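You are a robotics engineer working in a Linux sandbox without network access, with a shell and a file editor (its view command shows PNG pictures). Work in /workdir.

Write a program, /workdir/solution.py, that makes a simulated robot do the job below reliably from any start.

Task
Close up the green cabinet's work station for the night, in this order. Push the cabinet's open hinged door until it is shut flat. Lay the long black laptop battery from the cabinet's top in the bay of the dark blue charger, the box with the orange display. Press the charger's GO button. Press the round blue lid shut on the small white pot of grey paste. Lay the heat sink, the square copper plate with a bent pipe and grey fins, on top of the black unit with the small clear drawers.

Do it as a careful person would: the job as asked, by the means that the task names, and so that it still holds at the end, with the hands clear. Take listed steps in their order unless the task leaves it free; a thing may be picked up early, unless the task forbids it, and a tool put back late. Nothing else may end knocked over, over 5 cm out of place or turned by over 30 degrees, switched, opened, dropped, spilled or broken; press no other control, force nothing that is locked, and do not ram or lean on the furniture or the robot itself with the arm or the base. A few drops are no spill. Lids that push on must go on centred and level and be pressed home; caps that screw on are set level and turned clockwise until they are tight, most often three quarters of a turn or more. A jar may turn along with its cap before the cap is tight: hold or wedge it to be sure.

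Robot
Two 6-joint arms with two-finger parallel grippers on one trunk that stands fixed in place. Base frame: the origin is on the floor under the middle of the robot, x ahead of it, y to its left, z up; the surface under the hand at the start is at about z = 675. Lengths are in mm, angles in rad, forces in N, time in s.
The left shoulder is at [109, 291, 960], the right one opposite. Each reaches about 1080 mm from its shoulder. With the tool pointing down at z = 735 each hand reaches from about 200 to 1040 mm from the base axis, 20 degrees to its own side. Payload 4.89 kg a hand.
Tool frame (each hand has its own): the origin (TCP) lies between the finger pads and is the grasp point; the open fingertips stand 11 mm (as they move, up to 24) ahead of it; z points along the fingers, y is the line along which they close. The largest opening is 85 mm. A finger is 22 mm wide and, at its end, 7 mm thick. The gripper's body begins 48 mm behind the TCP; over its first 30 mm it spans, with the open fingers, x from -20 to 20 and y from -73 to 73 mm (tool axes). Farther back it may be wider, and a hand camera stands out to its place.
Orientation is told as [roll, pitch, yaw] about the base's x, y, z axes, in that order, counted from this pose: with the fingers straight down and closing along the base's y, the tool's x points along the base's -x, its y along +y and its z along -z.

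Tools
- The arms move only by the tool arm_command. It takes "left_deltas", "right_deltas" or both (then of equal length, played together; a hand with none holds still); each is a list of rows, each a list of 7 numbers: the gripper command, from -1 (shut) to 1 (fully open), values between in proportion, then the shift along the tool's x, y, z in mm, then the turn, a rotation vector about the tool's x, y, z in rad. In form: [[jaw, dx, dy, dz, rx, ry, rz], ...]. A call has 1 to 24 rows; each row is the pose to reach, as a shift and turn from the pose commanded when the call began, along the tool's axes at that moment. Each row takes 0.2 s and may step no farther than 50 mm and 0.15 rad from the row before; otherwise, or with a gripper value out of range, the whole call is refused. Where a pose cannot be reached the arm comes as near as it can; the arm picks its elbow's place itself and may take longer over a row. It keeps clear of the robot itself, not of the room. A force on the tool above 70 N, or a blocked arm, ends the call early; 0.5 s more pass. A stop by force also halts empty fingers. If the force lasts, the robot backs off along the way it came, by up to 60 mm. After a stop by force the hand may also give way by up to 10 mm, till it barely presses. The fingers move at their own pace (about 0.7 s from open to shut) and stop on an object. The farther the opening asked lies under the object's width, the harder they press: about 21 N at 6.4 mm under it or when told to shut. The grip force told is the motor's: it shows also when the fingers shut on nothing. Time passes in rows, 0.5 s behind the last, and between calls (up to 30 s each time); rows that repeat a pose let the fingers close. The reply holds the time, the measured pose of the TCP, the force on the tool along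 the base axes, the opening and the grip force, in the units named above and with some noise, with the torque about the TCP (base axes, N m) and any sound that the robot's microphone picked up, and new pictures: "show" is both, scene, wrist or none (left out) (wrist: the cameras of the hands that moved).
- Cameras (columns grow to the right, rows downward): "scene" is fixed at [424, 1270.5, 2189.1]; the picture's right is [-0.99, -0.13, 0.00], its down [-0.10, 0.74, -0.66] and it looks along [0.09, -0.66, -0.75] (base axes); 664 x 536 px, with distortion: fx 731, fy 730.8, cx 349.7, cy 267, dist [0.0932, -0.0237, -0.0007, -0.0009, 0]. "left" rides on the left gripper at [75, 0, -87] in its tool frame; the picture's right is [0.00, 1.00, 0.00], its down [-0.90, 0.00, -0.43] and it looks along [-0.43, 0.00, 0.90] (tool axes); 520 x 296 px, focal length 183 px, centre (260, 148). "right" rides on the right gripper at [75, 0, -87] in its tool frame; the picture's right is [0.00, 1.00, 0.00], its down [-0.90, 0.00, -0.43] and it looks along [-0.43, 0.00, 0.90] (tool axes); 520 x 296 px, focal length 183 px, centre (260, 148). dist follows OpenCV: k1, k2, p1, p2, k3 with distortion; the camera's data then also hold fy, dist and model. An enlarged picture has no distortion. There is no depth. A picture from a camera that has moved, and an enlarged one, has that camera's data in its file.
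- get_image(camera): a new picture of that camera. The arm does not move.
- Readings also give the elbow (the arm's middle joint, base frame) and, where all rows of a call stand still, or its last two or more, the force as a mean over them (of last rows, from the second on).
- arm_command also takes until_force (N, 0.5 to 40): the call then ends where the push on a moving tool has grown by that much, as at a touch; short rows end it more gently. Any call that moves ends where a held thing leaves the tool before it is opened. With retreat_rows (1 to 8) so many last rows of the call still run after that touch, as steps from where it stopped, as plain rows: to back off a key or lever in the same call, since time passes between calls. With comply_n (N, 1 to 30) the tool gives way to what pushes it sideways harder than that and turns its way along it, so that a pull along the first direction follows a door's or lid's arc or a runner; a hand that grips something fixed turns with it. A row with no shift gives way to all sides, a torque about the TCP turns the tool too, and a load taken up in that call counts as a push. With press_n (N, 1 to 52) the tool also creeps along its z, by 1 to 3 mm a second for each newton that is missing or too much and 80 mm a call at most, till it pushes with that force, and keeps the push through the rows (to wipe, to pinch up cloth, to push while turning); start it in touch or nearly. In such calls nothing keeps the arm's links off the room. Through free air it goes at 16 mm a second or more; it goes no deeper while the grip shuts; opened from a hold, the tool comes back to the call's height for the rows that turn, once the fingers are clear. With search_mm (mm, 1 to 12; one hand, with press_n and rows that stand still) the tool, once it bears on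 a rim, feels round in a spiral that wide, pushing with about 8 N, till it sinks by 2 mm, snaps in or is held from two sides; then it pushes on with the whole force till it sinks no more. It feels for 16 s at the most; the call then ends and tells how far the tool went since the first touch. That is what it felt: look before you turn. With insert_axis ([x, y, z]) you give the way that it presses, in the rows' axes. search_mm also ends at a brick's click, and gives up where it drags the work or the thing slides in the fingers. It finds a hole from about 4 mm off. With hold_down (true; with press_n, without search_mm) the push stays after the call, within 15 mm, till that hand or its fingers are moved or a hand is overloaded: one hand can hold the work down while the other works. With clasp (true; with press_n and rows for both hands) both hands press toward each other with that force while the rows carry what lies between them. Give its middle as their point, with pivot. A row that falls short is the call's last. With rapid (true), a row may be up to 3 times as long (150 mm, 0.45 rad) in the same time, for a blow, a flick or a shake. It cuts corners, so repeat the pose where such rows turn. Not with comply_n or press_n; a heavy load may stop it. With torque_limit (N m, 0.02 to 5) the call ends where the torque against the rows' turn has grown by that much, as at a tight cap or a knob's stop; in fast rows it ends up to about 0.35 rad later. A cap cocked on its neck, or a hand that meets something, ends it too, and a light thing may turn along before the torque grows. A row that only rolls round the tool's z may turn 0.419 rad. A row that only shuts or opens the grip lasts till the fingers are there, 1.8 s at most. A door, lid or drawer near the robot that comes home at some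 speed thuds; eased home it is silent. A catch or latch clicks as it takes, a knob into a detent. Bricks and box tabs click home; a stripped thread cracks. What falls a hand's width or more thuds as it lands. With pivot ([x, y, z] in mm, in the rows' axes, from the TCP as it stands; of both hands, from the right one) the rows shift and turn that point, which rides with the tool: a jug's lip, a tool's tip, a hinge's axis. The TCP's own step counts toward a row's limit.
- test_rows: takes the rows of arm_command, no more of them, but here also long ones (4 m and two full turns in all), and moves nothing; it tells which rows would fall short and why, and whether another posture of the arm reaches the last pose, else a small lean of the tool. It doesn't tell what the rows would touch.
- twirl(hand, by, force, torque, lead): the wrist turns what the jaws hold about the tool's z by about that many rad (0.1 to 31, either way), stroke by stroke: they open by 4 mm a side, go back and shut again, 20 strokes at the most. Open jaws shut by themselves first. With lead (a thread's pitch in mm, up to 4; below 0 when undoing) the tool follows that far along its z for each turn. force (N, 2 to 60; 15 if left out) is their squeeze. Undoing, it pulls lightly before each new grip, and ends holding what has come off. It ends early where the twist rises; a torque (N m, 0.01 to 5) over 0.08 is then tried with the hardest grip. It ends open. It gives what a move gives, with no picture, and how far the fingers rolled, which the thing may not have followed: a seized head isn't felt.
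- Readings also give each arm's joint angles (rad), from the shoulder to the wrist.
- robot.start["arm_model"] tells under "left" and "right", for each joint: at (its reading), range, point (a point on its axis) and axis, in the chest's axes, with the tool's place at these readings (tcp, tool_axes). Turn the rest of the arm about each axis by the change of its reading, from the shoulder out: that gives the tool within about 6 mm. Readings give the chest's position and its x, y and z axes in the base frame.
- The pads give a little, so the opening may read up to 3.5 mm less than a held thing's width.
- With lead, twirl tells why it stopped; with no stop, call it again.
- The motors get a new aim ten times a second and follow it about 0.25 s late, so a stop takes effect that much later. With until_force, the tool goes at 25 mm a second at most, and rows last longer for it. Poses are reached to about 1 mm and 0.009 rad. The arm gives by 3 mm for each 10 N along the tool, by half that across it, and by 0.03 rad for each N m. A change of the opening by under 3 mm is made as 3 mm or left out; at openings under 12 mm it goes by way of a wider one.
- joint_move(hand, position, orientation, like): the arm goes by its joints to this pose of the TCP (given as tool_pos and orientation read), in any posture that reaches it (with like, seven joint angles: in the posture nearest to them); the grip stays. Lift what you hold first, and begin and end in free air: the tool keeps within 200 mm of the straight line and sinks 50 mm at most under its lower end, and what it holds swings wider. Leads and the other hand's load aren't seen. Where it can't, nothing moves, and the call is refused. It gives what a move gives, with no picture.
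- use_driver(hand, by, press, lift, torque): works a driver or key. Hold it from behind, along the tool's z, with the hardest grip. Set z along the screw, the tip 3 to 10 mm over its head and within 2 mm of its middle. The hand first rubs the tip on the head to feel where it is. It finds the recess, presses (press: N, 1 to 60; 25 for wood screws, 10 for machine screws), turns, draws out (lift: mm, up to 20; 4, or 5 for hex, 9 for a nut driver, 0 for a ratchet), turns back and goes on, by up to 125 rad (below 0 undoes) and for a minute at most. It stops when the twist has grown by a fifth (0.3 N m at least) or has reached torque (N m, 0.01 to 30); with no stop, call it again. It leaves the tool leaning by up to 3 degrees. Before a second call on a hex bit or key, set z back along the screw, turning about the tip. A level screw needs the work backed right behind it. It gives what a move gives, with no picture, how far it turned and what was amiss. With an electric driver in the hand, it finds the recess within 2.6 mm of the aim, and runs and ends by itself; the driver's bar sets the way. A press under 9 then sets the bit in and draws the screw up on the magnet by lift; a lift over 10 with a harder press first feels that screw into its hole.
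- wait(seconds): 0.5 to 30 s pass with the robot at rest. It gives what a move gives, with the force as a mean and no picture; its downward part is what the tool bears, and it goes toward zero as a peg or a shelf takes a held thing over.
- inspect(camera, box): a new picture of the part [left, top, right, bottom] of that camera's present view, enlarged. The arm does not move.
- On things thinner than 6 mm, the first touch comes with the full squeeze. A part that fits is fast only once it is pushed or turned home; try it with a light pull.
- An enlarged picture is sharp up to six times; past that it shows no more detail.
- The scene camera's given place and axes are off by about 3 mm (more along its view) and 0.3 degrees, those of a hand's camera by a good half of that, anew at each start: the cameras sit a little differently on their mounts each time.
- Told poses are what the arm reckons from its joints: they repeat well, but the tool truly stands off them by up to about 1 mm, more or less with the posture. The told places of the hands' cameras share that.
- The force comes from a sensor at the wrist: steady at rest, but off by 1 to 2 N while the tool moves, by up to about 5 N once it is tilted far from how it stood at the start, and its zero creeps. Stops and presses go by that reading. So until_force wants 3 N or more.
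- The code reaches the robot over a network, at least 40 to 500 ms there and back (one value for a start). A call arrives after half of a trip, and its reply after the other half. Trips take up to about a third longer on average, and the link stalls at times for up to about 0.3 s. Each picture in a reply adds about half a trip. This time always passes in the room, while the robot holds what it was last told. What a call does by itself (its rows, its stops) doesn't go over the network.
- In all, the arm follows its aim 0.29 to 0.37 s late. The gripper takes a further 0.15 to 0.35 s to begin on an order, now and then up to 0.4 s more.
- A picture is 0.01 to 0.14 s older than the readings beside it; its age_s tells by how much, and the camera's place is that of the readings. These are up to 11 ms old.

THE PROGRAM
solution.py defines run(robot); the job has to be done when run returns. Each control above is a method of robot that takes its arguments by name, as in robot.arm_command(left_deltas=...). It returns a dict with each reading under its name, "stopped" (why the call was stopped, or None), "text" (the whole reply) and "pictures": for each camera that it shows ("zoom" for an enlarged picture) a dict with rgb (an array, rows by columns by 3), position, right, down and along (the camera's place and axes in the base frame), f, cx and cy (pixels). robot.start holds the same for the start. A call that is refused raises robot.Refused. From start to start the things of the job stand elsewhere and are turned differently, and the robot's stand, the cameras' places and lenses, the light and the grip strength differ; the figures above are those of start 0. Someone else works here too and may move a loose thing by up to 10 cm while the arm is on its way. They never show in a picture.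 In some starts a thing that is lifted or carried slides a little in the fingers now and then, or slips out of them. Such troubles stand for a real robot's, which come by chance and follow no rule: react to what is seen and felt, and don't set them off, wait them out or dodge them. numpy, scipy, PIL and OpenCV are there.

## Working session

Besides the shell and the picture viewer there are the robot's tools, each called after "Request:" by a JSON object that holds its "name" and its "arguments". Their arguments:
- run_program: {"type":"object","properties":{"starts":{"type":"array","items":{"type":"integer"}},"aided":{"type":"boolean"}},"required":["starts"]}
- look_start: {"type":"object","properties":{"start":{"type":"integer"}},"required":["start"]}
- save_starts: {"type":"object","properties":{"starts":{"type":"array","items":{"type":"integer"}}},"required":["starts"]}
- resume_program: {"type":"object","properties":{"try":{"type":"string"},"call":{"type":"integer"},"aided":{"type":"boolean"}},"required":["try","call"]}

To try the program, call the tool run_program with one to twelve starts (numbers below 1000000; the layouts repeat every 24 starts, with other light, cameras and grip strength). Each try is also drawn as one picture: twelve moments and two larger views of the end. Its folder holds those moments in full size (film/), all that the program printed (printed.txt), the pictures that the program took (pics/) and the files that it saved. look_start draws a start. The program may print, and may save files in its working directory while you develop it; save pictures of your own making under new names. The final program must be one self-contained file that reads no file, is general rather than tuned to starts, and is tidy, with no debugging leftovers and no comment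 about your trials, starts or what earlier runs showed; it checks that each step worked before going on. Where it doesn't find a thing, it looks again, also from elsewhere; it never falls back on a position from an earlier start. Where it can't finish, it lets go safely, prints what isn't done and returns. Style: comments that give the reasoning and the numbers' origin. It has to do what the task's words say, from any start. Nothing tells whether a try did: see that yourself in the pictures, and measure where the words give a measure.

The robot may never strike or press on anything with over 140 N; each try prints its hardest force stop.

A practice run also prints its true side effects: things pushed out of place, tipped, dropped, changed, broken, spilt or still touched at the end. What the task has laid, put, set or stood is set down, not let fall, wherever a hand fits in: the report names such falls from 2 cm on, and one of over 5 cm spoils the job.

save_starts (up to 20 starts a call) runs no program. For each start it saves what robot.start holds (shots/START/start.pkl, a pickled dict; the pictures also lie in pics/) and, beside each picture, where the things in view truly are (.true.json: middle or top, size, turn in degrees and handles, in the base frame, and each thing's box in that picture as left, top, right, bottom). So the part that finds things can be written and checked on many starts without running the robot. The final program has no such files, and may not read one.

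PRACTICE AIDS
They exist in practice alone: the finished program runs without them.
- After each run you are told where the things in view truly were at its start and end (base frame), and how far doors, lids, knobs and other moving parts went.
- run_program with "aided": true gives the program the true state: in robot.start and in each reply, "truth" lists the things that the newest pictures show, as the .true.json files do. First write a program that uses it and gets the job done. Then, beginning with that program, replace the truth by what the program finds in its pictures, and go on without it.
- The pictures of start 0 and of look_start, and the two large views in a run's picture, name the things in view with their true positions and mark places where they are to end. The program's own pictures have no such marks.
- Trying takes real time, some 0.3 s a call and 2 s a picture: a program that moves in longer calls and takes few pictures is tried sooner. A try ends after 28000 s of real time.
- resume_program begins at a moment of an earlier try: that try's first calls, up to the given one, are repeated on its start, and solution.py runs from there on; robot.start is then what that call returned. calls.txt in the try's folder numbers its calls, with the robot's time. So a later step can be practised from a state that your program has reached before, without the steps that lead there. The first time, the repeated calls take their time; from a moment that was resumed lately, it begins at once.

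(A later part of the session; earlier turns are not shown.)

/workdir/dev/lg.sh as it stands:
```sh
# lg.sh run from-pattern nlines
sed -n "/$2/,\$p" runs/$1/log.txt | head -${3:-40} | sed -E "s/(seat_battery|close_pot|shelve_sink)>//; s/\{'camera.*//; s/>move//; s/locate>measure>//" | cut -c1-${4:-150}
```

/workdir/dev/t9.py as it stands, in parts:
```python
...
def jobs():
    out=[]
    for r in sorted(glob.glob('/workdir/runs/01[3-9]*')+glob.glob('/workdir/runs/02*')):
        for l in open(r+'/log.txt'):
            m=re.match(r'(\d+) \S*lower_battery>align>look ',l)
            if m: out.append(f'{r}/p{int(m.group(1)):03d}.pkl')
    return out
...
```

Request:
{"name": "run_program", "arguments": {"starts": [62,63,64,65,66,67,68,69], "aided": true}}

```text
start 62: the program ran to its end; ended at 369 s after 259 calls; force stops 0; side effects: none; picture: runs/020_start62/film.png
truly, at the start (base frame, mm): green cabinet left door middle [436.0, 343.0, 341.0], turned to 15.0 degrees (shut 0.0, open 100.0); high-capacity spare battery middle [782.0, 100.0, 687.0], turned -83.0 degrees; battery charger bay top [655.0, 150.0, 693.0], turned -90.0 degrees; charge button middle [606.0, 70.0, 707.0], slid to -0.0 (shut 0.0, open 2.0); thermal paste pot middle [683.0, 324.0, 685.0], turned 19.0 degrees; copper heat sink middle [841.0, 365.0, 680.0], turned -171.0 degrees; small parts cabinet top top [920.0, -40.0, 975.0], turned -90.0 degrees
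truly, at the end (base frame, mm): green cabinet left door middle [485.0, 338.0, 341.0], turned to -0.0 degrees (shut 0.0, open 100.0); high-capacity spare battery middle [652.0, 147.0, 703.0], turned -92.0 degrees; battery charger bay top [651.0, 148.0, 693.0], turned -92.0 degrees; charge button middle [600.0, 70.0, 707.0], slid to -0.0 (shut 0.0, open 2.0); thermal paste pot middle [683.0, 324.0, 685.0], turned 19.0 degrees; copper heat sink middle [841.0, 365.0, 680.0], turned -171.0 degrees; top left small parts cabinet drawer middle [915.0, 106.0, 923.0], slid to 0.0 (shut 0.0, open 125.0); second left small parts cabinet drawer middle [915.0, 106.0, 850.0], slid to 0.0 (shut 0.0, open 125.0); battery charger plug middle [1044.0, 250.0, 860.0], turned -90.0 degrees; top second small parts cabinet drawer middle [915.0, 9.0, 923.0], slid to 0.0 (shut 0.0, open 125.0); third left small parts cabinet drawer middle [915.0, 106.0, 777.0], slid to 0.0 (shut 0.0, open 125.0); wireless card middle [880.0, 106.0, 761.0], turned -90.0 degrees; second second small parts cabinet drawer middle [915.0, 9.0, 850.0], slid to 0.0 (shut 0.0, open 125.0); battery charger cord middle [908.0, 244.0, 703.0]; paste pot lid middle [706.0, 323.0, 692.0], turned -90.0 degrees; third second small parts cabinet drawer middle [915.0, 9.0, 777.0], slid to 0.0 (shut 0.0, open 125.0)
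truly, parts that move: green cabinet left door turns from 0 (shut) to 100 (open) degrees: 15 at the start, -0 to 15 on the way, -0 at the end; charge button slides from 0 (shut) to 2 (open) mm: -0 at the start, -0 to 1.5 on the way, -0 at the end; top left small parts cabinet drawer slides from 0 (shut) to 125 (open) mm: 0 at the start, 0 to 0 on the way, 0 at the end; second left small parts cabinet drawer slides from 0 (shut) to 125 (open) mm: 0 at the start, 0 to 0 on the way, 0 at the end; green cabinet right door turns from 0 (shut) to 100 (open) degrees: 0 at the start, 0 to 0 on the way, 0 at the end; top second small parts cabinet drawer slides from 0 (shut) to 125 (open) mm: 0 at the start, 0 to 0 on the way, 0 at the end; third left small parts cabinet drawer slides from 0 (shut) to 125 (open) mm: 0 at the start, 0 to 0 on the way, 0 at the end; second second small parts cabinet drawer slides from 0 (shut) to 125 (open) mm: 0 at the start, 0 to 0 on the way, 0 at the end
lay the battery in the charger: TEST drop of the battery at 0.85
press the lid on the pot: TEST drop of the lid at 0.79
press the lid on the pot: the pot isn't where it was
press the lid on the pot: the pot isn't where it was
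press the lid on the pot: the pot isn't where it was
press the lid on the pot: the pot isn't where it was
press the lid on the pot: the lid isn't where it was
press the lid on the pot: the pot isn't where it was
press the lid on the pot: the pot isn't where it was
press the lid on the pot: the pot isn't where it was
press the lid on the pot: the pot isn't where it was
press the lid on the pot: the pot isn't where it was
press the lid on the pot: the pot isn't where it was
Not done: press the lid on the pot, lay the heat sink on the unit, withdraw

start 63: the program ran to its end; ended at 300 s after 179 calls; force stops 0; side effects: none; picture: runs/020_start63/film.png
truly, at the start (base frame, mm): green cabinet left door middle [436.0, 343.0, 341.0], turned to 15.0 degrees (shut 0.0, open 100.0); high-capacity spare battery middle [763.0, 96.0, 687.0], turned 90.0 degrees; battery charger bay top [655.0, 150.0, 693.0], turned -90.0 degrees; charge button middle [606.0, 70.0, 707.0], slid to -0.0 (shut 0.0, open 2.0); thermal paste pot middle [805.0, 348.0, 685.0], turned 111.0 degrees; copper heat sink middle [971.0, 364.0, 680.0], turned -56.0 degrees; small parts cabinet top top [920.0, -40.0, 975.0], turned -90.0 degrees
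truly, at the end (base frame, mm): green cabinet left door middle [485.0, 338.0, 341.0], turned to -0.0 degrees (shut 0.0, open 100.0); high-capacity spare battery middle [658.0, 145.0, 703.0], turned -91.0 degrees; battery charger bay top [656.0, 143.0, 693.0], turned -91.0 degrees; charge button middle [605.0, 64.0, 707.0], slid to -0.0 (shut 0.0, open 2.0); thermal paste pot middle [806.0, 348.0, 685.0], turned 111.0 degrees; copper heat sink middle [924.0, 13.0, 980.0], turned -135.0 degrees; top left small parts cabinet drawer middle [915.0, 106.0, 923.0], slid to 0.0 (shut 0.0, open 125.0); plastic paste spreader middle [582.0, 365.0, 678.0], turned -10.0 degrees; paste pot lid middle [806.0, 348.0, 693.0], turned -94.0 degrees; second left small parts cabinet drawer middle [915.0, 106.0, 850.0], slid to 0.0 (shut 0.0, open 125.0); battery charger middle [639.0, 144.0, 690.0], turned -91.0 degrees; wireless card middle [880.0, 106.0, 761.0], turned -90.0 degrees; top second small parts cabinet drawer middle [915.0, 9.0, 923.0], slid to 0.0 (shut 0.0, open 125.0); battery charger plug middle [1044.0, 250.0, 860.0], turned -90.0 degrees
truly, parts that move: green cabinet left door turns from 0 (shut) to 100 (open) degrees: 15 at the start, -0 to 15 on the way, -0 at the end; charge button slides from 0 (shut) to 2 (open) mm: -0 at the start, -0 to 1.5 on the way, -0 at the end; top left small parts cabinet drawer slides from 0 (shut) to 125 (open) mm: 0 at the start, 0 to 0 on the way, 0 at the end; second left small parts cabinet drawer slides from 0 (shut) to 125 (open) mm: 0 at the start, 0 to 0 on the way, 0 at the end; top second small parts cabinet drawer slides from 0 (shut) to 125 (open) mm: 0 at the start, 0 to 0 on the way, 0 at the end; green cabinet right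 door turns from 0 (shut) to 100 (open) degrees: 0 at the start, 0 to 0 on the way, 0 at the end; third left small parts cabinet drawer slides from 0 (shut) to 125 (open) mm: 0 at the start, 0 to 0 on the way, 0 at the end; second second small parts cabinet drawer slides from 0 (shut) to 125 (open) mm: 0 at the start, 0 to 0 on the way, 0 at the end
lay the battery in the charger: TEST drop of the battery at 0.32
press the lid on the pot: TEST drop of the lid at 0.79
lay the heat sink on the unit: TEST drop of the heat sink at 0.60
All done.

start 64: the program ran to its end; ended at 381 s after 186 calls; force stops 0; side effects: none; picture: runs/020_start64/film.png
truly, at the start (base frame, mm): green cabinet left door middle [436.0, 393.0, 341.0], turned to 15.0 degrees (shut 0.0, open 100.0); high-capacity spare battery middle [797.0, 183.0, 684.0], turned -114.0 degrees; battery charger bay top [654.0, 200.0, 693.0], turned -90.0 degrees; charge button middle [606.0, 120.0, 707.0], slid to -0.0 (shut 0.0, open 2.0); thermal paste pot middle [699.0, 377.0, 685.0], turned -53.0 degrees; copper heat sink middle [830.0, 413.0, 680.0], turned -91.0 degrees; small parts cabinet top top [920.0, 10.0, 975.0], turned -90.0 degrees
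truly, at the end (base frame, mm): green cabinet left door middle [485.0, 388.0, 341.0], turned to -0.0 degrees (shut 0.0, open 100.0); high-capacity spare battery middle [653.0, 201.0, 703.0], turned -89.0 degrees; battery charger bay top [655.0, 202.0, 693.0], turned -90.0 degrees; charge button middle [607.0, 122.0, 707.0], slid to -0.0 (shut 0.0, open 2.0); thermal paste pot middle [701.0, 377.0, 685.0], turned -53.0 degrees; copper heat sink middle [927.0, 59.0, 980.0], turned -135.0 degrees; small parts cabinet top top [920.0, 10.0, 975.0], turned -90.0 degrees; paste pot lid middle [701.0, 377.0, 693.0], turned -91.0 degrees; top left small parts cabinet drawer middle [915.0, 155.0, 923.0], slid to 0.0 (shut 0.0, open 125.0); plastic paste spreader middle [583.0, 414.0, 678.0], turned -10.0 degrees; second left small parts cabinet drawer middle [915.0, 155.0, 850.0], slid to 0.0 (shut 0.0, open 125.0); battery charger middle [638.0, 202.0, 690.0], turned -90.0 degrees; top second small parts cabinet drawer middle [915.0, 58.0, 923.0], slid to 0.0 (shut 0.0, open 125.0); wireless card middle [881.0, 155.0, 761.0], turned -90.0 degrees; battery charger plug middle [1044.0, 300.0, 860.0], turned -90.0 degrees; third left small parts cabinet drawer middle [915.0, 155.0, 777.0], slid to 0.0 (shut 0.0, open 125.0)
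truly, parts that move: green cabinet left door turns from 0 (shut) to 100 (open) degrees: 15 at the start, -0 to 15 on the way, -0 at the end; charge button slides from 0 (shut) to 2 (open) mm: -0 at the start, -0 to 1.5 on the way, -0 at the end; top left small parts cabinet drawer slides from 0 (shut) to 125 (open) mm: 0 at the start, 0 to 0 on the way, 0 at the end; second left small parts cabinet drawer slides from 0 (shut) to 125 (open) mm: 0 at the start, 0 to 0 on the way, 0 at the end; top second small parts cabinet drawer slides from 0 (shut) to 125 (open) mm: 0 at the start, 0 to 0 on the way, 0 at the end; green cabinet right door turns from 0 (shut) to 100 (open) degrees: 0 at the start, 0 to 0 on the way, 0 at the end; third left small parts cabinet drawer slides from 0 (shut) to 125 (open) mm: 0 at the start, 0 to 0 on the way, 0 at the end; second second small parts cabinet drawer slides from 0 (shut) to 125 (open) mm: 0 at the start, 0 to 0 on the way, 0 at the end
lay the battery in the charger: TEST drop of the battery at 0.31
press the lid on the pot: TEST drop of the lid at 0.68
lay the heat sink on the unit: TEST drop of the heat sink at 0.65
lay the heat sink on the unit: the fingers didn't close on the heat sink
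All done.

start 65: the program ran to its end; ended at 358 s after 197 calls; force stops 0; side effects: none; picture: runs/020_start65/film.png
truly, at the start (base frame, mm): green cabinet left door middle [436.0, 343.0, 341.0], turned to 15.0 degrees (shut 0.0, open 100.0); high-capacity spare battery middle [788.0, 107.0, 687.0], turned 101.0 degrees; battery charger bay top [655.0, 150.0, 693.0], turned -90.0 degrees; charge button middle [606.0, 70.0, 707.0], slid to -0.0 (shut 0.0, open 2.0); thermal paste pot middle [737.0, 321.0, 685.0], turned -140.0 degrees; copper heat sink middle [909.0, 362.0, 680.0], turned -146.0 degrees; small parts cabinet top top [920.0, -40.0, 975.0], turned -90.0 degrees
truly, at the end (base frame, mm): green cabinet left door middle [485.0, 338.0, 341.0], turned to -0.0 degrees (shut 0.0, open 100.0); high-capacity spare battery middle [712.0, 104.0, 710.0], turned -145.0 degrees; battery charger bay top [655.0, 150.0, 693.0], turned -90.0 degrees; charge button middle [606.0, 70.0, 707.0], slid to -0.0 (shut 0.0, open 2.0); thermal paste pot middle [737.0, 321.0, 685.0], turned -140.0 degrees; copper heat sink middle [909.0, 362.0, 680.0], turned -146.0 degrees; small parts cabinet top top [920.0, -40.0, 975.0], turned -90.0 degrees; top left small parts cabinet drawer middle [915.0, 105.0, 923.0], slid to 0.0 (shut 0.0, open 125.0); top second small parts cabinet drawer middle [915.0, 8.0, 923.0], slid to 0.0 (shut 0.0, open 125.0); top third small parts cabinet drawer middle [915.0, -89.0, 923.0], slid to 0.0 (shut 0.0, open 125.0); second left small parts cabinet drawer middle [915.0, 105.0, 850.0], slid to 0.0 (shut 0.0, open 125.0); second second small parts cabinet drawer middle [915.0, 8.0, 850.0], slid to 0.0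 (shut 0.0, open 125.0); second third small parts cabinet drawer middle [915.0, -89.0, 850.0], slid to 0.0 (shut 0.0, open 125.0); third left small parts cabinet drawer middle [915.0, 105.0, 777.0], slid to 0.0 (shut 0.0, open 125.0); top right small parts cabinet drawer middle [915.0, -186.0, 923.0], slid to 0.0 (shut 0.0, open 125.0); laptop processor middle [877.0, 8.0, 761.0], turned -90.0 degrees
truly, parts that move: green cabinet left door turns from 0 (shut) to 100 (open) degrees: 15 at the start, -0 to 15 on the way, -0 at the end; charge button slides from 0 (shut) to 2 (open) mm: -0 at the start, -0 to -0 on the way, -0 at the end; top left small parts cabinet drawer slides from 0 (shut) to 125 (open) mm: 0 at the start, 0 to 0 on the way, 0 at the end; second left small parts cabinet drawer slides from 0 (shut) to 125 (open) mm: 0 at the start, 0 to 0 on the way, 0 at the end; top second small parts cabinet drawer slides from 0 (shut) to 125 (open) mm: 0 at the start, 0 to 0 on the way, 0 at the end; green cabinet right door turns from 0 (shut) to 100 (open) degrees: 0 at the start, 0 to 0 on the way, 0 at the end; third left small parts cabinet drawer slides from 0 (shut) to 125 (open) mm: 0 at the start, 0 to 0 on the way, 0 at the end; second second small parts cabinet drawer slides from 0 (shut) to 125 (open) mm: 0 at the start, 0 to 0 on the way, 0 at the end
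lay the battery in the charger: TEST drop of the battery at 0.53
lay the battery in the charger: no grasp on the battery
lay the battery in the charger: the battery isn't where it was
lay the battery in the charger: no grasp on the battery
lay the battery in the charger: the battery isn't where it was
lay the battery in the charger: the battery isn't where it was
lay the battery in the charger: the battery slipped out of the fingers
lay the battery in the charger: the battery can't be reached where it lies
lay the battery in the charger: the battery isn't where it was
lay the battery in the charger: the battery isn't where it was
lay the battery in the charger: the battery can't be reached where it lies
lay the battery in the charger: the battery isn't where it was
Not done: lay the battery in the charger, press GO, press the lid on the pot, lay the heat sink on the unit, withdraw

start 66: the program ran to its end; ended at 400 s after 252 calls; force stops 0; side effects: none; picture: runs/020_start66/film.png
truly, at the start (base frame, mm): green cabinet left door middle [436.0, 243.0, 341.0], turned to 15.0 degrees (shut 0.0, open 100.0); high-capacity spare battery middle [763.0, 52.0, 689.0], turned -72.0 degrees; battery charger bay top [655.0, 50.0, 693.0], turned -90.0 degrees; charge button middle [606.0, -30.0, 707.0], slid to -0.0 (shut 0.0, open 2.0); thermal paste pot middle [521.0, 159.0, 685.0], turned -93.0 degrees; copper heat sink middle [921.0, 269.0, 680.0], turned -49.0 degrees; small parts cabinet top top [920.0, -140.0, 975.0], turned -90.0 degrees
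truly, at the end (base frame, mm): green cabinet left door middle [485.0, 238.0, 341.0], turned to -0.0 degrees (shut 0.0, open 100.0); high-capacity spare battery middle [639.0, 51.0, 704.0], turned -90.0 degrees; battery charger bay top [641.0, 49.0, 694.0], turned -90.0 degrees; charge button middle [591.0, -30.0, 709.0], slid to -0.0 (shut 0.0, open 2.0); thermal paste pot middle [521.0, 159.0, 685.0], turned -93.0 degrees; copper heat sink middle [926.0, -92.0, 980.0], turned -134.0 degrees; top left small parts cabinet drawer middle [915.0, 6.0, 923.0], slid to 0.0 (shut 0.0, open 125.0); plastic paste spreader middle [582.0, 265.0, 678.0], turned -10.0 degrees; paste pot lid middle [521.0, 159.0, 693.0], turned -2.0 degrees; battery charger middle [624.0, 49.0, 691.0], turned -90.0 degrees; second left small parts cabinet drawer middle [915.0, 6.0, 850.0], slid to 0.0 (shut 0.0, open 125.0); top second small parts cabinet drawer middle [915.0, -91.0, 923.0], slid to 0.0 (shut 0.0, open 125.0); battery charger cord middle [900.0, 142.0, 703.0]; battery charger plug middle [1044.0, 150.0, 860.0], turned -90.0 degrees
truly, parts that move: green cabinet left door turns from 0 (shut) to 100 (open) degrees: 15 at the start, -0 to 15 on the way, -0 at the end; charge button slides from 0 (shut) to 2 (open) mm: -0 at the start, -0 to 1.5 on the way, -0 at the end; top left small parts cabinet drawer slides from 0 (shut) to 125 (open) mm: 0 at the start, 0 to 0 on the way, 0 at the end; second left small parts cabinet drawer slides from 0 (shut) to 125 (open) mm: 0 at the start, 0 to 0 on the way, 0 at the end; top second small parts cabinet drawer slides from 0 (shut) to 125 (open) mm: 0 at the start, 0 to 0 on the way, 0 at the end; green cabinet right door turns from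 0 (shut) to 100 (open) degrees: 0 at the start, 0 to 0 on the way, 0 at the end; third left small parts cabinet drawer slides from 0 (shut) to 125 (open) mm: 0 at the start, 0 to 0 on the way, 0 at the end; second second small parts cabinet drawer slides from 0 (shut) to 125 (open) mm: 0 at the start, 0 to 0 on the way, 0 at the end
lay the battery in the charger: TEST drop of the battery at 0.82
lay the battery in the charger: the battery doesn't lie flat in the bay
press the lid on the pot: TEST drop of the lid at 0.77
lay the heat sink on the unit: TEST drop of the heat sink at 0.58
All done.

start 67: the program ran to its end; ended at 402 s after 222 calls; force stops 0; side effects: none; picture: runs/020_start67/film.png
truly, at the start (base frame, mm): green cabinet left door middle [436.0, 293.0, 341.0], turned to 15.0 degrees (shut 0.0, open 100.0); high-capacity spare battery middle [797.0, 83.0, 684.0], turned -114.0 degrees; battery charger bay top [654.0, 100.0, 693.0], turned -90.0 degrees; charge button middle [606.0, 20.0, 707.0], slid to -0.0 (shut 0.0, open 2.0); thermal paste pot middle [508.0, 221.0, 685.0], turned -44.0 degrees; copper heat sink middle [823.0, 326.0, 680.0], turned -19.0 degrees; small parts cabinet top top [920.0, -90.0, 975.0], turned -90.0 degrees
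truly, at the end (base frame, mm): green cabinet left door middle [485.0, 288.0, 341.0], turned to -0.0 degrees (shut 0.0, open 100.0); high-capacity spare battery middle [659.0, 150.0, 715.0], turned -91.0 degrees; battery charger bay top [655.0, 100.0, 693.0], turned -90.0 degrees; charge button middle [606.0, 19.0, 707.0], slid to -0.0 (shut 0.0, open 2.0); thermal paste pot middle [508.0, 221.0, 685.0], turned -44.0 degrees; copper heat sink middle [823.0, 326.0, 680.0], turned -19.0 degrees; small parts cabinet top top [920.0, -90.0, 975.0], turned -90.0 degrees; battery charger middle [638.0, 100.0, 690.0], turned -90.0 degrees; plastic paste spreader middle [583.0, 314.0, 678.0], turned -10.0 degrees; paste pot lid middle [700.0, 370.0, 680.0], turned -90.0 degrees; battery charger cord middle [909.0, 195.0, 703.0]; second left small parts cabinet drawer middle [915.0, 55.0, 850.0], slid to 0.0 (shut 0.0, open 125.0); third left small parts cabinet drawer middle [915.0, 55.0, 777.0], slid to 0.0 (shut 0.0, open 125.0); top left small parts cabinet drawer middle [915.0, 55.0, 923.0], slid to 0.0 (shut 0.0, open 125.0); bottom left small parts cabinet drawer middle [915.0, 55.0, 704.0], slid to -0.0 (shut 0.0, open 125.0); two-gigabyte memory module middle [917.0, 72.0, 688.0], turned 0.0 degrees
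truly, parts that move: green cabinet left door turns from 0 (shut) to 100 (open) degrees: 15 at the start, -0 to 15 on the way, -0 at the end; charge button slides from 0 (shut) to 2 (open) mm: -0 at the start, -0 to -0 on the way, -0 at the end; top left small parts cabinet drawer slides from 0 (shut) to 125 (open) mm: 0 at the start, 0 to 0 on the way, 0 at the end; second left small parts cabinet drawer slides from 0 (shut) to 125 (open) mm: 0 at the start, 0 to 0 on the way, 0 at the end; top second small parts cabinet drawer slides from 0 (shut) to 125 (open) mm: 0 at the start, 0 to 0 on the way, 0 at the end; green cabinet right door turns from 0 (shut) to 100 (open) degrees: 0 at the start, 0 to 0 on the way, 0 at the end; third left small parts cabinet drawer slides from 0 (shut) to 125 (open) mm: 0 at the start, 0 to 0 on the way, 0 at the end; second second small parts cabinet drawer slides from 0 (shut) to 125 (open) mm: 0 at the start, 0 to 0 on the way, 0 at the end
lay the battery in the charger: TEST drop of the battery at 0.73
lay the battery in the charger: the battery lies askew in the fingers
lay the battery in the charger: the battery isn't in the bay
lay the battery in the charger: the battery isn't in the bay
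lay the battery in the charger: the battery isn't in the bay
lay the battery in the charger: the battery isn't in the bay
lay the battery in the charger: the battery isn't in the bay
lay the battery in the charger: the battery lies askew in the fingers
lay the battery in the charger: the battery isn't in the bay
lay the battery in the charger: the battery isn't in the bay
lay the battery in the charger: the battery isn't in the bay
lay the battery in the charger: the battery isn't in the bay
Not done: lay the battery in the charger, press GO, press the lid on the pot, lay the heat sink on the unit, withdraw

start 68: the program ran to its end; ended at 414 s after 220 calls; force stops 0; side effects: none; picture: runs/020_start68/film.png
truly, at the start (base frame, mm): green cabinet left door middle [436.0, 293.0, 341.0], turned to 15.0 degrees (shut 0.0, open 100.0); high-capacity spare battery middle [751.0, 33.0, 687.0], turned 83.0 degrees; battery charger bay top [655.0, 100.0, 693.0], turned -90.0 degrees; charge button middle [606.0, 20.0, 707.0], slid to -0.0 (shut 0.0, open 2.0); thermal paste pot middle [690.0, 257.0, 685.0], turned -87.0 degrees; copper heat sink middle [948.0, 326.0, 680.0], turned -54.0 degrees; small parts cabinet top top [920.0, -90.0, 975.0], turned -90.0 degrees
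truly, at the end (base frame, mm): green cabinet left door middle [485.0, 288.0, 341.0], turned to -0.0 degrees (shut 0.0, open 100.0); high-capacity spare battery middle [667.0, 116.0, 715.0], turned -56.0 degrees; battery charger bay top [655.0, 100.0, 693.0], turned -90.0 degrees; charge button middle [606.0, 20.0, 707.0], slid to -0.0 (shut 0.0, open 2.0); thermal paste pot middle [690.0, 257.0, 685.0], turned -87.0 degrees; copper heat sink middle [948.0, 326.0, 680.0], turned -54.0 degrees; battery charger middle [638.0, 100.0, 690.0], turned -90.0 degrees; wireless card middle [880.0, 56.0, 761.0], turned -90.0 degrees; plastic paste spreader middle [582.0, 315.0, 678.0], turned -10.0 degrees; second left small parts cabinet drawer middle [915.0, 56.0, 850.0], slid to 0.0 (shut 0.0, open 125.0); third left small parts cabinet drawer middle [915.0, 56.0, 777.0], slid to 0.0 (shut 0.0, open 125.0); paste pot lid middle [700.0, 370.0, 680.0], turned -90.0 degrees; battery charger cord middle [910.0, 195.0, 703.0]; bottom left small parts cabinet drawer middle [915.0, 56.0, 704.0], slid to 0.0 (shut 0.0, open 125.0); two-gigabyte memory module middle [916.0, 73.0, 688.0], turned 0.0 degrees; two-gigabyte memory module middle [916.0, 39.0, 688.0], turned 0.0 degrees
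truly, parts that move: green cabinet left door turns from 0 (shut) to 100 (open) degrees: 15 at the start, -0 to 15 on the way, -0 at the end; charge button slides from 0 (shut) to 2 (open) mm: -0 at the start, -0 to -0 on the way, -0 at the end; top left small parts cabinet drawer slides from 0 (shut) to 125 (open) mm: 0 at the start, 0 to 0 on the way, 0 at the end; second left small parts cabinet drawer slides from 0 (shut) to 125 (open) mm: 0 at the start, 0 to 0 on the way, 0 at the end; top second small parts cabinet drawer slides from 0 (shut) to 125 (open) mm: 0 at the start, 0 to 0 on the way, 0 at the end; green cabinet right door turns from 0 (shut) to 100 (open) degrees: 0 at the start, 0 to 0 on the way, 0 at the end; third left small parts cabinet drawer slides from 0 (shut) to 125 (open) mm: 0 at the start, 0 to 0 on the way, 0 at the end; second second small parts cabinet drawer slides from 0 (shut) to 125 (open) mm: 0 at the start, 0 to 0 on the way, 0 at the end
lay the battery in the charger: TEST drop of the battery at 0.65
lay the battery in the charger: the battery lies askew in the fingers
lay the battery in the charger: the battery lies askew in the fingers
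lay the battery in the charger: the battery lies askew in the fingers
lay the battery in the charger: the battery lies askew in the fingers
lay the battery in the charger: the battery lies askew in the fingers
lay the battery in the charger: the battery lies askew in the fingers
lay the battery in the charger: the battery lies askew in the fingers
lay the battery in the charger: the battery lies askew in the fingers
lay the battery in the charger: the battery lies askew in the fingers
lay the battery in the charger: the battery lies askew in the fingers
lay the battery in the charger: the battery lies askew in the fingers
Not done: lay the battery in the charger, press GO, press the lid on the pot, lay the heat sink on the unit, withdraw

start 69: the program ran to its end; ended at 257 s after 153 calls; force stops 0; side effects: none; picture: runs/020_start69/film.png
truly, at the start (base frame, mm): green cabinet left door middle [436.0, 293.0, 341.0], turned to 15.0 degrees (shut 0.0, open 100.0); high-capacity spare battery middle [794.0, 32.0, 687.0], turned -78.0 degrees; battery charger bay top [655.0, 100.0, 693.0], turned -90.0 degrees; charge button middle [606.0, 20.0, 707.0], slid to -0.0 (shut 0.0, open 2.0); thermal paste pot middle [728.0, 264.0, 685.0], turned 157.0 degrees; copper heat sink middle [836.0, 291.0, 680.0], turned -90.0 degrees; small parts cabinet top top [920.0, -90.0, 975.0], turned -90.0 degrees
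truly, at the end (base frame, mm): green cabinet left door middle [485.0, 288.0, 341.0], turned to -0.0 degrees (shut 0.0, open 100.0); high-capacity spare battery middle [706.0, 122.0, 705.0], turned -86.0 degrees; battery charger bay top [655.0, 100.0, 693.0], turned -90.0 degrees; charge button middle [606.0, 20.0, 707.0], slid to -0.0 (shut 0.0, open 2.0); thermal paste pot middle [728.0, 264.0, 685.0], turned 157.0 degrees; copper heat sink middle [836.0, 291.0, 680.0], turned -90.0 degrees; small parts cabinet top top [920.0, -90.0, 975.0], turned -90.0 degrees; top left small parts cabinet drawer middle [915.0, 55.0, 923.0], slid to 0.0 (shut 0.0, open 125.0); top second small parts cabinet drawer middle [915.0, -42.0, 923.0], slid to 0.0 (shut 0.0, open 125.0); second left small parts cabinet drawer middle [915.0, 55.0, 850.0], slid to 0.0 (shut 0.0, open 125.0); second second small parts cabinet drawer middle [915.0, -42.0, 850.0], slid to 0.0 (shut 0.0, open 125.0); top third small parts cabinet drawer middle [915.0, -139.0, 923.0], slid to 0.0 (shut 0.0, open 125.0); wireless card middle [881.0, 55.0, 761.0], turned -90.0 degrees; third left small parts cabinet drawer middle [915.0, 55.0, 777.0], slid to 0.0 (shut 0.0, open 125.0); laptop processor middle [876.0, -42.0, 761.0], turned -90.0 degrees; battery charger plug middle [1044.0, 200.0, 860.0], turned -90.0 degrees
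truly, parts that move: green cabinet left door turns from 0 (shut) to 100 (open) degrees: 15 at the start, -0 to 15 on the way, -0 at the end; charge button slides from 0 (shut) to 2 (open) mm: -0 at the start, -0 to -0 on the way, -0 at the end; top left small parts cabinet drawer slides from 0 (shut) to 125 (open) mm: 0 at the start, 0 to 0 on the way, 0 at the end; second left small parts cabinet drawer slides from 0 (shut) to 125 (open) mm: 0 at the start, 0 to 0 on the way, 0 at the end; top second small parts cabinet drawer slides from 0 (shut) to 125 (open) mm: 0 at the start, 0 to 0 on the way, 0 at the end; green cabinet right door turns from 0 (shut) to 100 (open) degrees: 0 at the start, 0 to 0 on the way, 0 at the end; third left small parts cabinet drawer slides from 0 (shut) to 125 (open) mm: 0 at the start, 0 to 0 on the way, 0 at the end; second second small parts cabinet drawer slides from 0 (shut) to 125 (open) mm: 0 at the start, 0 to 0 on the way, 0 at the end
lay the battery in the charger: TEST drop of the battery at 0.36
lay the battery in the charger: the battery isn't where it was
lay the battery in the charger: the battery isn't where it was
lay the battery in the charger: the battery isn't where it was
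lay the battery in the charger: the battery isn't where it was
lay the battery in the charger: the battery isn't where it was
lay the battery in the charger: the battery isn't where it was
lay the battery in the charger: the battery isn't where it was
lay the battery in the charger: the battery isn't where it was
lay the battery in the charger: the battery isn't where it was
lay the battery in the charger: the battery isn't where it was
lay the battery in the charger: the battery isn't where it was
Not done: lay the battery in the charger, press GO, press the lid on the pot, lay the heat sink on the unit, withdraw
```

```bash
cd /workdir && for s in 65 67 68 69; do echo "== $s"; sed -n '/TEST drop of the battery/,$p' runs/020_start$s/log.txt | grep -E "look|battery|!!" | grep -vE "travel|>move|recover" | sed -E "s/(seat_battery|close_pot|shelve_sink)>//; s/\{'camera.*//; s/>move//; s/locate>measure>//; s/lower_battery>//" | uniq | sed -n 2,13p | cut -c1-120; done
```

```text
== 65
48 survey>overview>look get_image 
      search battery [700.1 97.3 675.0 0.0 0.0 36.1] err [  4.1 -16.7 -29.5] yaw -153.0 tilt 17
50 look inspect 
52 look inspect 
      search battery [680.2 101.3 675.0 0.0 0.0 28.1] err [-15.8 -12.7 -29.5] yaw -153.0 tilt 17
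      search battery [690.2 107.3 705.0 0.0 0.0 28.1] err [-5.8 -6.7  0.5] yaw -153.0 tilt 17
      fit battery None 
54 take>measure>look inspect 
      search battery [676.2 105.3 705.0 0.0 0.0 28.1] err [-19.8  -8.7   0.5] yaw -153.0 tilt 17
      fit battery None 
56 take>measure>look inspect 
      search battery [668.2 101.3 705.0 0.0 0.0 28.1] err [-27.8 -12.7   0.5] yaw -153.0 tilt 17
== 67
49 survey>overview>look get_image 
      search battery [659.1 87.6 675.0 0.0 0.0 88.2] err [  5.1 -65.4 -26.5] yaw -89.0 tilt 4
51 look inspect 
      search battery [653.0 135.6 705.0 0.0 0.0 88.2] err [ -1.  -17.4   3.5] yaw -89.0 tilt 4
      fit battery None 
53 take>measure>look inspect 
      search battery [655.2 87.6 705.0 0.0 0.0 88.2] err [  1.2 -65.4   3.5] yaw -89.0 tilt 4
      fit battery None 
55 take>measure>look inspect 
      search battery [657.2 97.7 705.0 0.0 0.0 88.2] err [  3.2 -55.3   3.5] yaw -89.0 tilt 4
      fit battery [664.2 84.3 705.9 -1.1 0.1 -89.4] err [ 10.4 -68.7   4.4] yaw -89.0 tilt 4
57 take>measure>look inspect 
== 68
47 survey>overview>look get_image 
      search battery [682.6 89.6 675.0 0.0 0.0 136.3] err [  9.6 -27.4 -30.5] yaw -54.0 tilt 0
49 look inspect 
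      search battery [672.5 117.6 705.0 0.0 0.0 128.3] err [-0.5  0.6 -0.5] yaw -54.0 tilt 0
      fit battery None 
51 take>measure>look inspect 
      search battery [672.5 119.6 705.0 0.0 0.0 124.3] err [-0.5  2.6 -0.5] yaw -54.0 tilt 0
      fit battery None 
54 105.3 take>close_on>grip 3 [666.4 130.5 730.1 0.2 0.1 -55.6] F [-0.8, -0.3, -0.1] w 50.4 21.9 
56 take>lift>look get_image 
      fit battery None 
!! lay the battery in the charger: the battery lies askew in the fingers
== 69
48 survey>overview>look get_image 
      search battery [717.5 123.2 675.0 0.0 0.0 92.2] err [ -3.5  -4.8 -15.5] yaw -87.0 tilt 29
50 look inspect 
52 look inspect 
      search battery [717.5 135.2 675.0 0.0 0.0 92.2] err [ -3.5   7.2 -15.5] yaw -87.0 tilt 29
      fit battery None 
54 look inspect 
      search battery [719.6 121.2 675.0 0.0 0.0 92.2] err [ -1.4  -6.8 -15.5] yaw -87.0 tilt 29
      fit battery None 
!! lay the battery in the charger: the battery isn't where it was
57 survey>overview>look get_image 
      search battery [715.0 123.2 675.0 0.0 0.0 92.2] err [ -6.   -4.8 -15.5] yaw -87.0 tilt 29
```

```bash
cd /workdir && ls dev runs | head -150 && wc -l dev/main.py && cat dev/build.sh && cat dev/e7.py
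```

```text
dev:
base.py
build.sh
cols.py
dry.py
e1.py
e2.py
e3.py
e4.py
e5.py
e6.py
e7.py
ed.py
edges.py
lg.sh
m.png
m0.png
m1.png
main.py
main_v1.py
main_v2.py
main_v3.py
mont.py
show.py
summ.py
t1.py
t10.py
t11.py
t12.py
t2.py
t3.py
t4.py
t5.py
t6.py
t7.py
t8.py
t9.py
tru.py
vis.py
why.py
wrap.py

runs:
003_start0
004_start0
005_start3
006_start3
007_start0
008_start1
008_start10
008_start12
008_start15
008_start17
008_start19
008_start2
008_start7
009_start1
010_start1
010_start2
011_start1
012_start0
012_start1
012_start2
013_start2
013_start3
014_start0
014_start1
014_start3
014_start7
015_start25
015_start28
015_start29
015_start30
015_start32
015_start33
015_start34
015_start35
015_start36
015_start37
015_start38
015_start39
016_start28
016_start32
016_start34
016_start36
016_start38
016_start39
016_start40
016_start41
017_start25
017_start28
018_start32
018_start34
018_start39
018_start42
018_start43
018_start44
019_start45
019_start46
019_start47
019_start48
019_start50
019_start51
019_start53
019_start54
019_start55
019_start58
019_start60
019_start61
020_start62
020_start63
020_start64
020_start65
020_start66
020_start67
020_start68
020_start69
1251 dev/main.py
cd /workdir; if [ "$1" = final ]; then cp dev/main.py solution.py; else cat dev/main.py dev/wrap.py > solution.py; fi; python3 -c "import solution" && rm -f log.txt
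# fault injection: each load is let fall once, somewhere on its way
_done=set(); _carry=Station.carry
def _drop(self,goals,onto):
    hand=self.left; thing,held=hand.load
    if thing in _done: return _carry(self,goals,onto)
    _done.add(thing); rng=np.random.default_rng(int(abs(self.robot.start['pictures']['scene']['position'][0])*10)+len(_done))
    load,hand.load=hand.load,None; goal,so=self.room.placing(hand,thing,held,hand.width,goals,onto); hand.load=load
    way=self.room.route(hand,so)
    if thing is not SINK: way.append(hand.bringing(compose(self.at[onto],goal.pose))+pose(z=goal.standoff[2]))
    path=between([hand.aim,*way],3)
    if thing is SINK: path=[p for p in path[:next(k for k,p in enumerate(path) if p[2]>hand.aim[2]+45)]]
    u=rng.uniform(0.3,0.95) if thing is not LID else rng.uniform(0.65,1)
    k=int(u*len(path)); hand.move(*path[:k:6],path[k])
    hand.load=None; hand.grip(min(hand.width+10,OPEN))
    raise Trouble(f'TEST drop of the {thing.name} at {u:.2f}')
Station.carry=_drop
```

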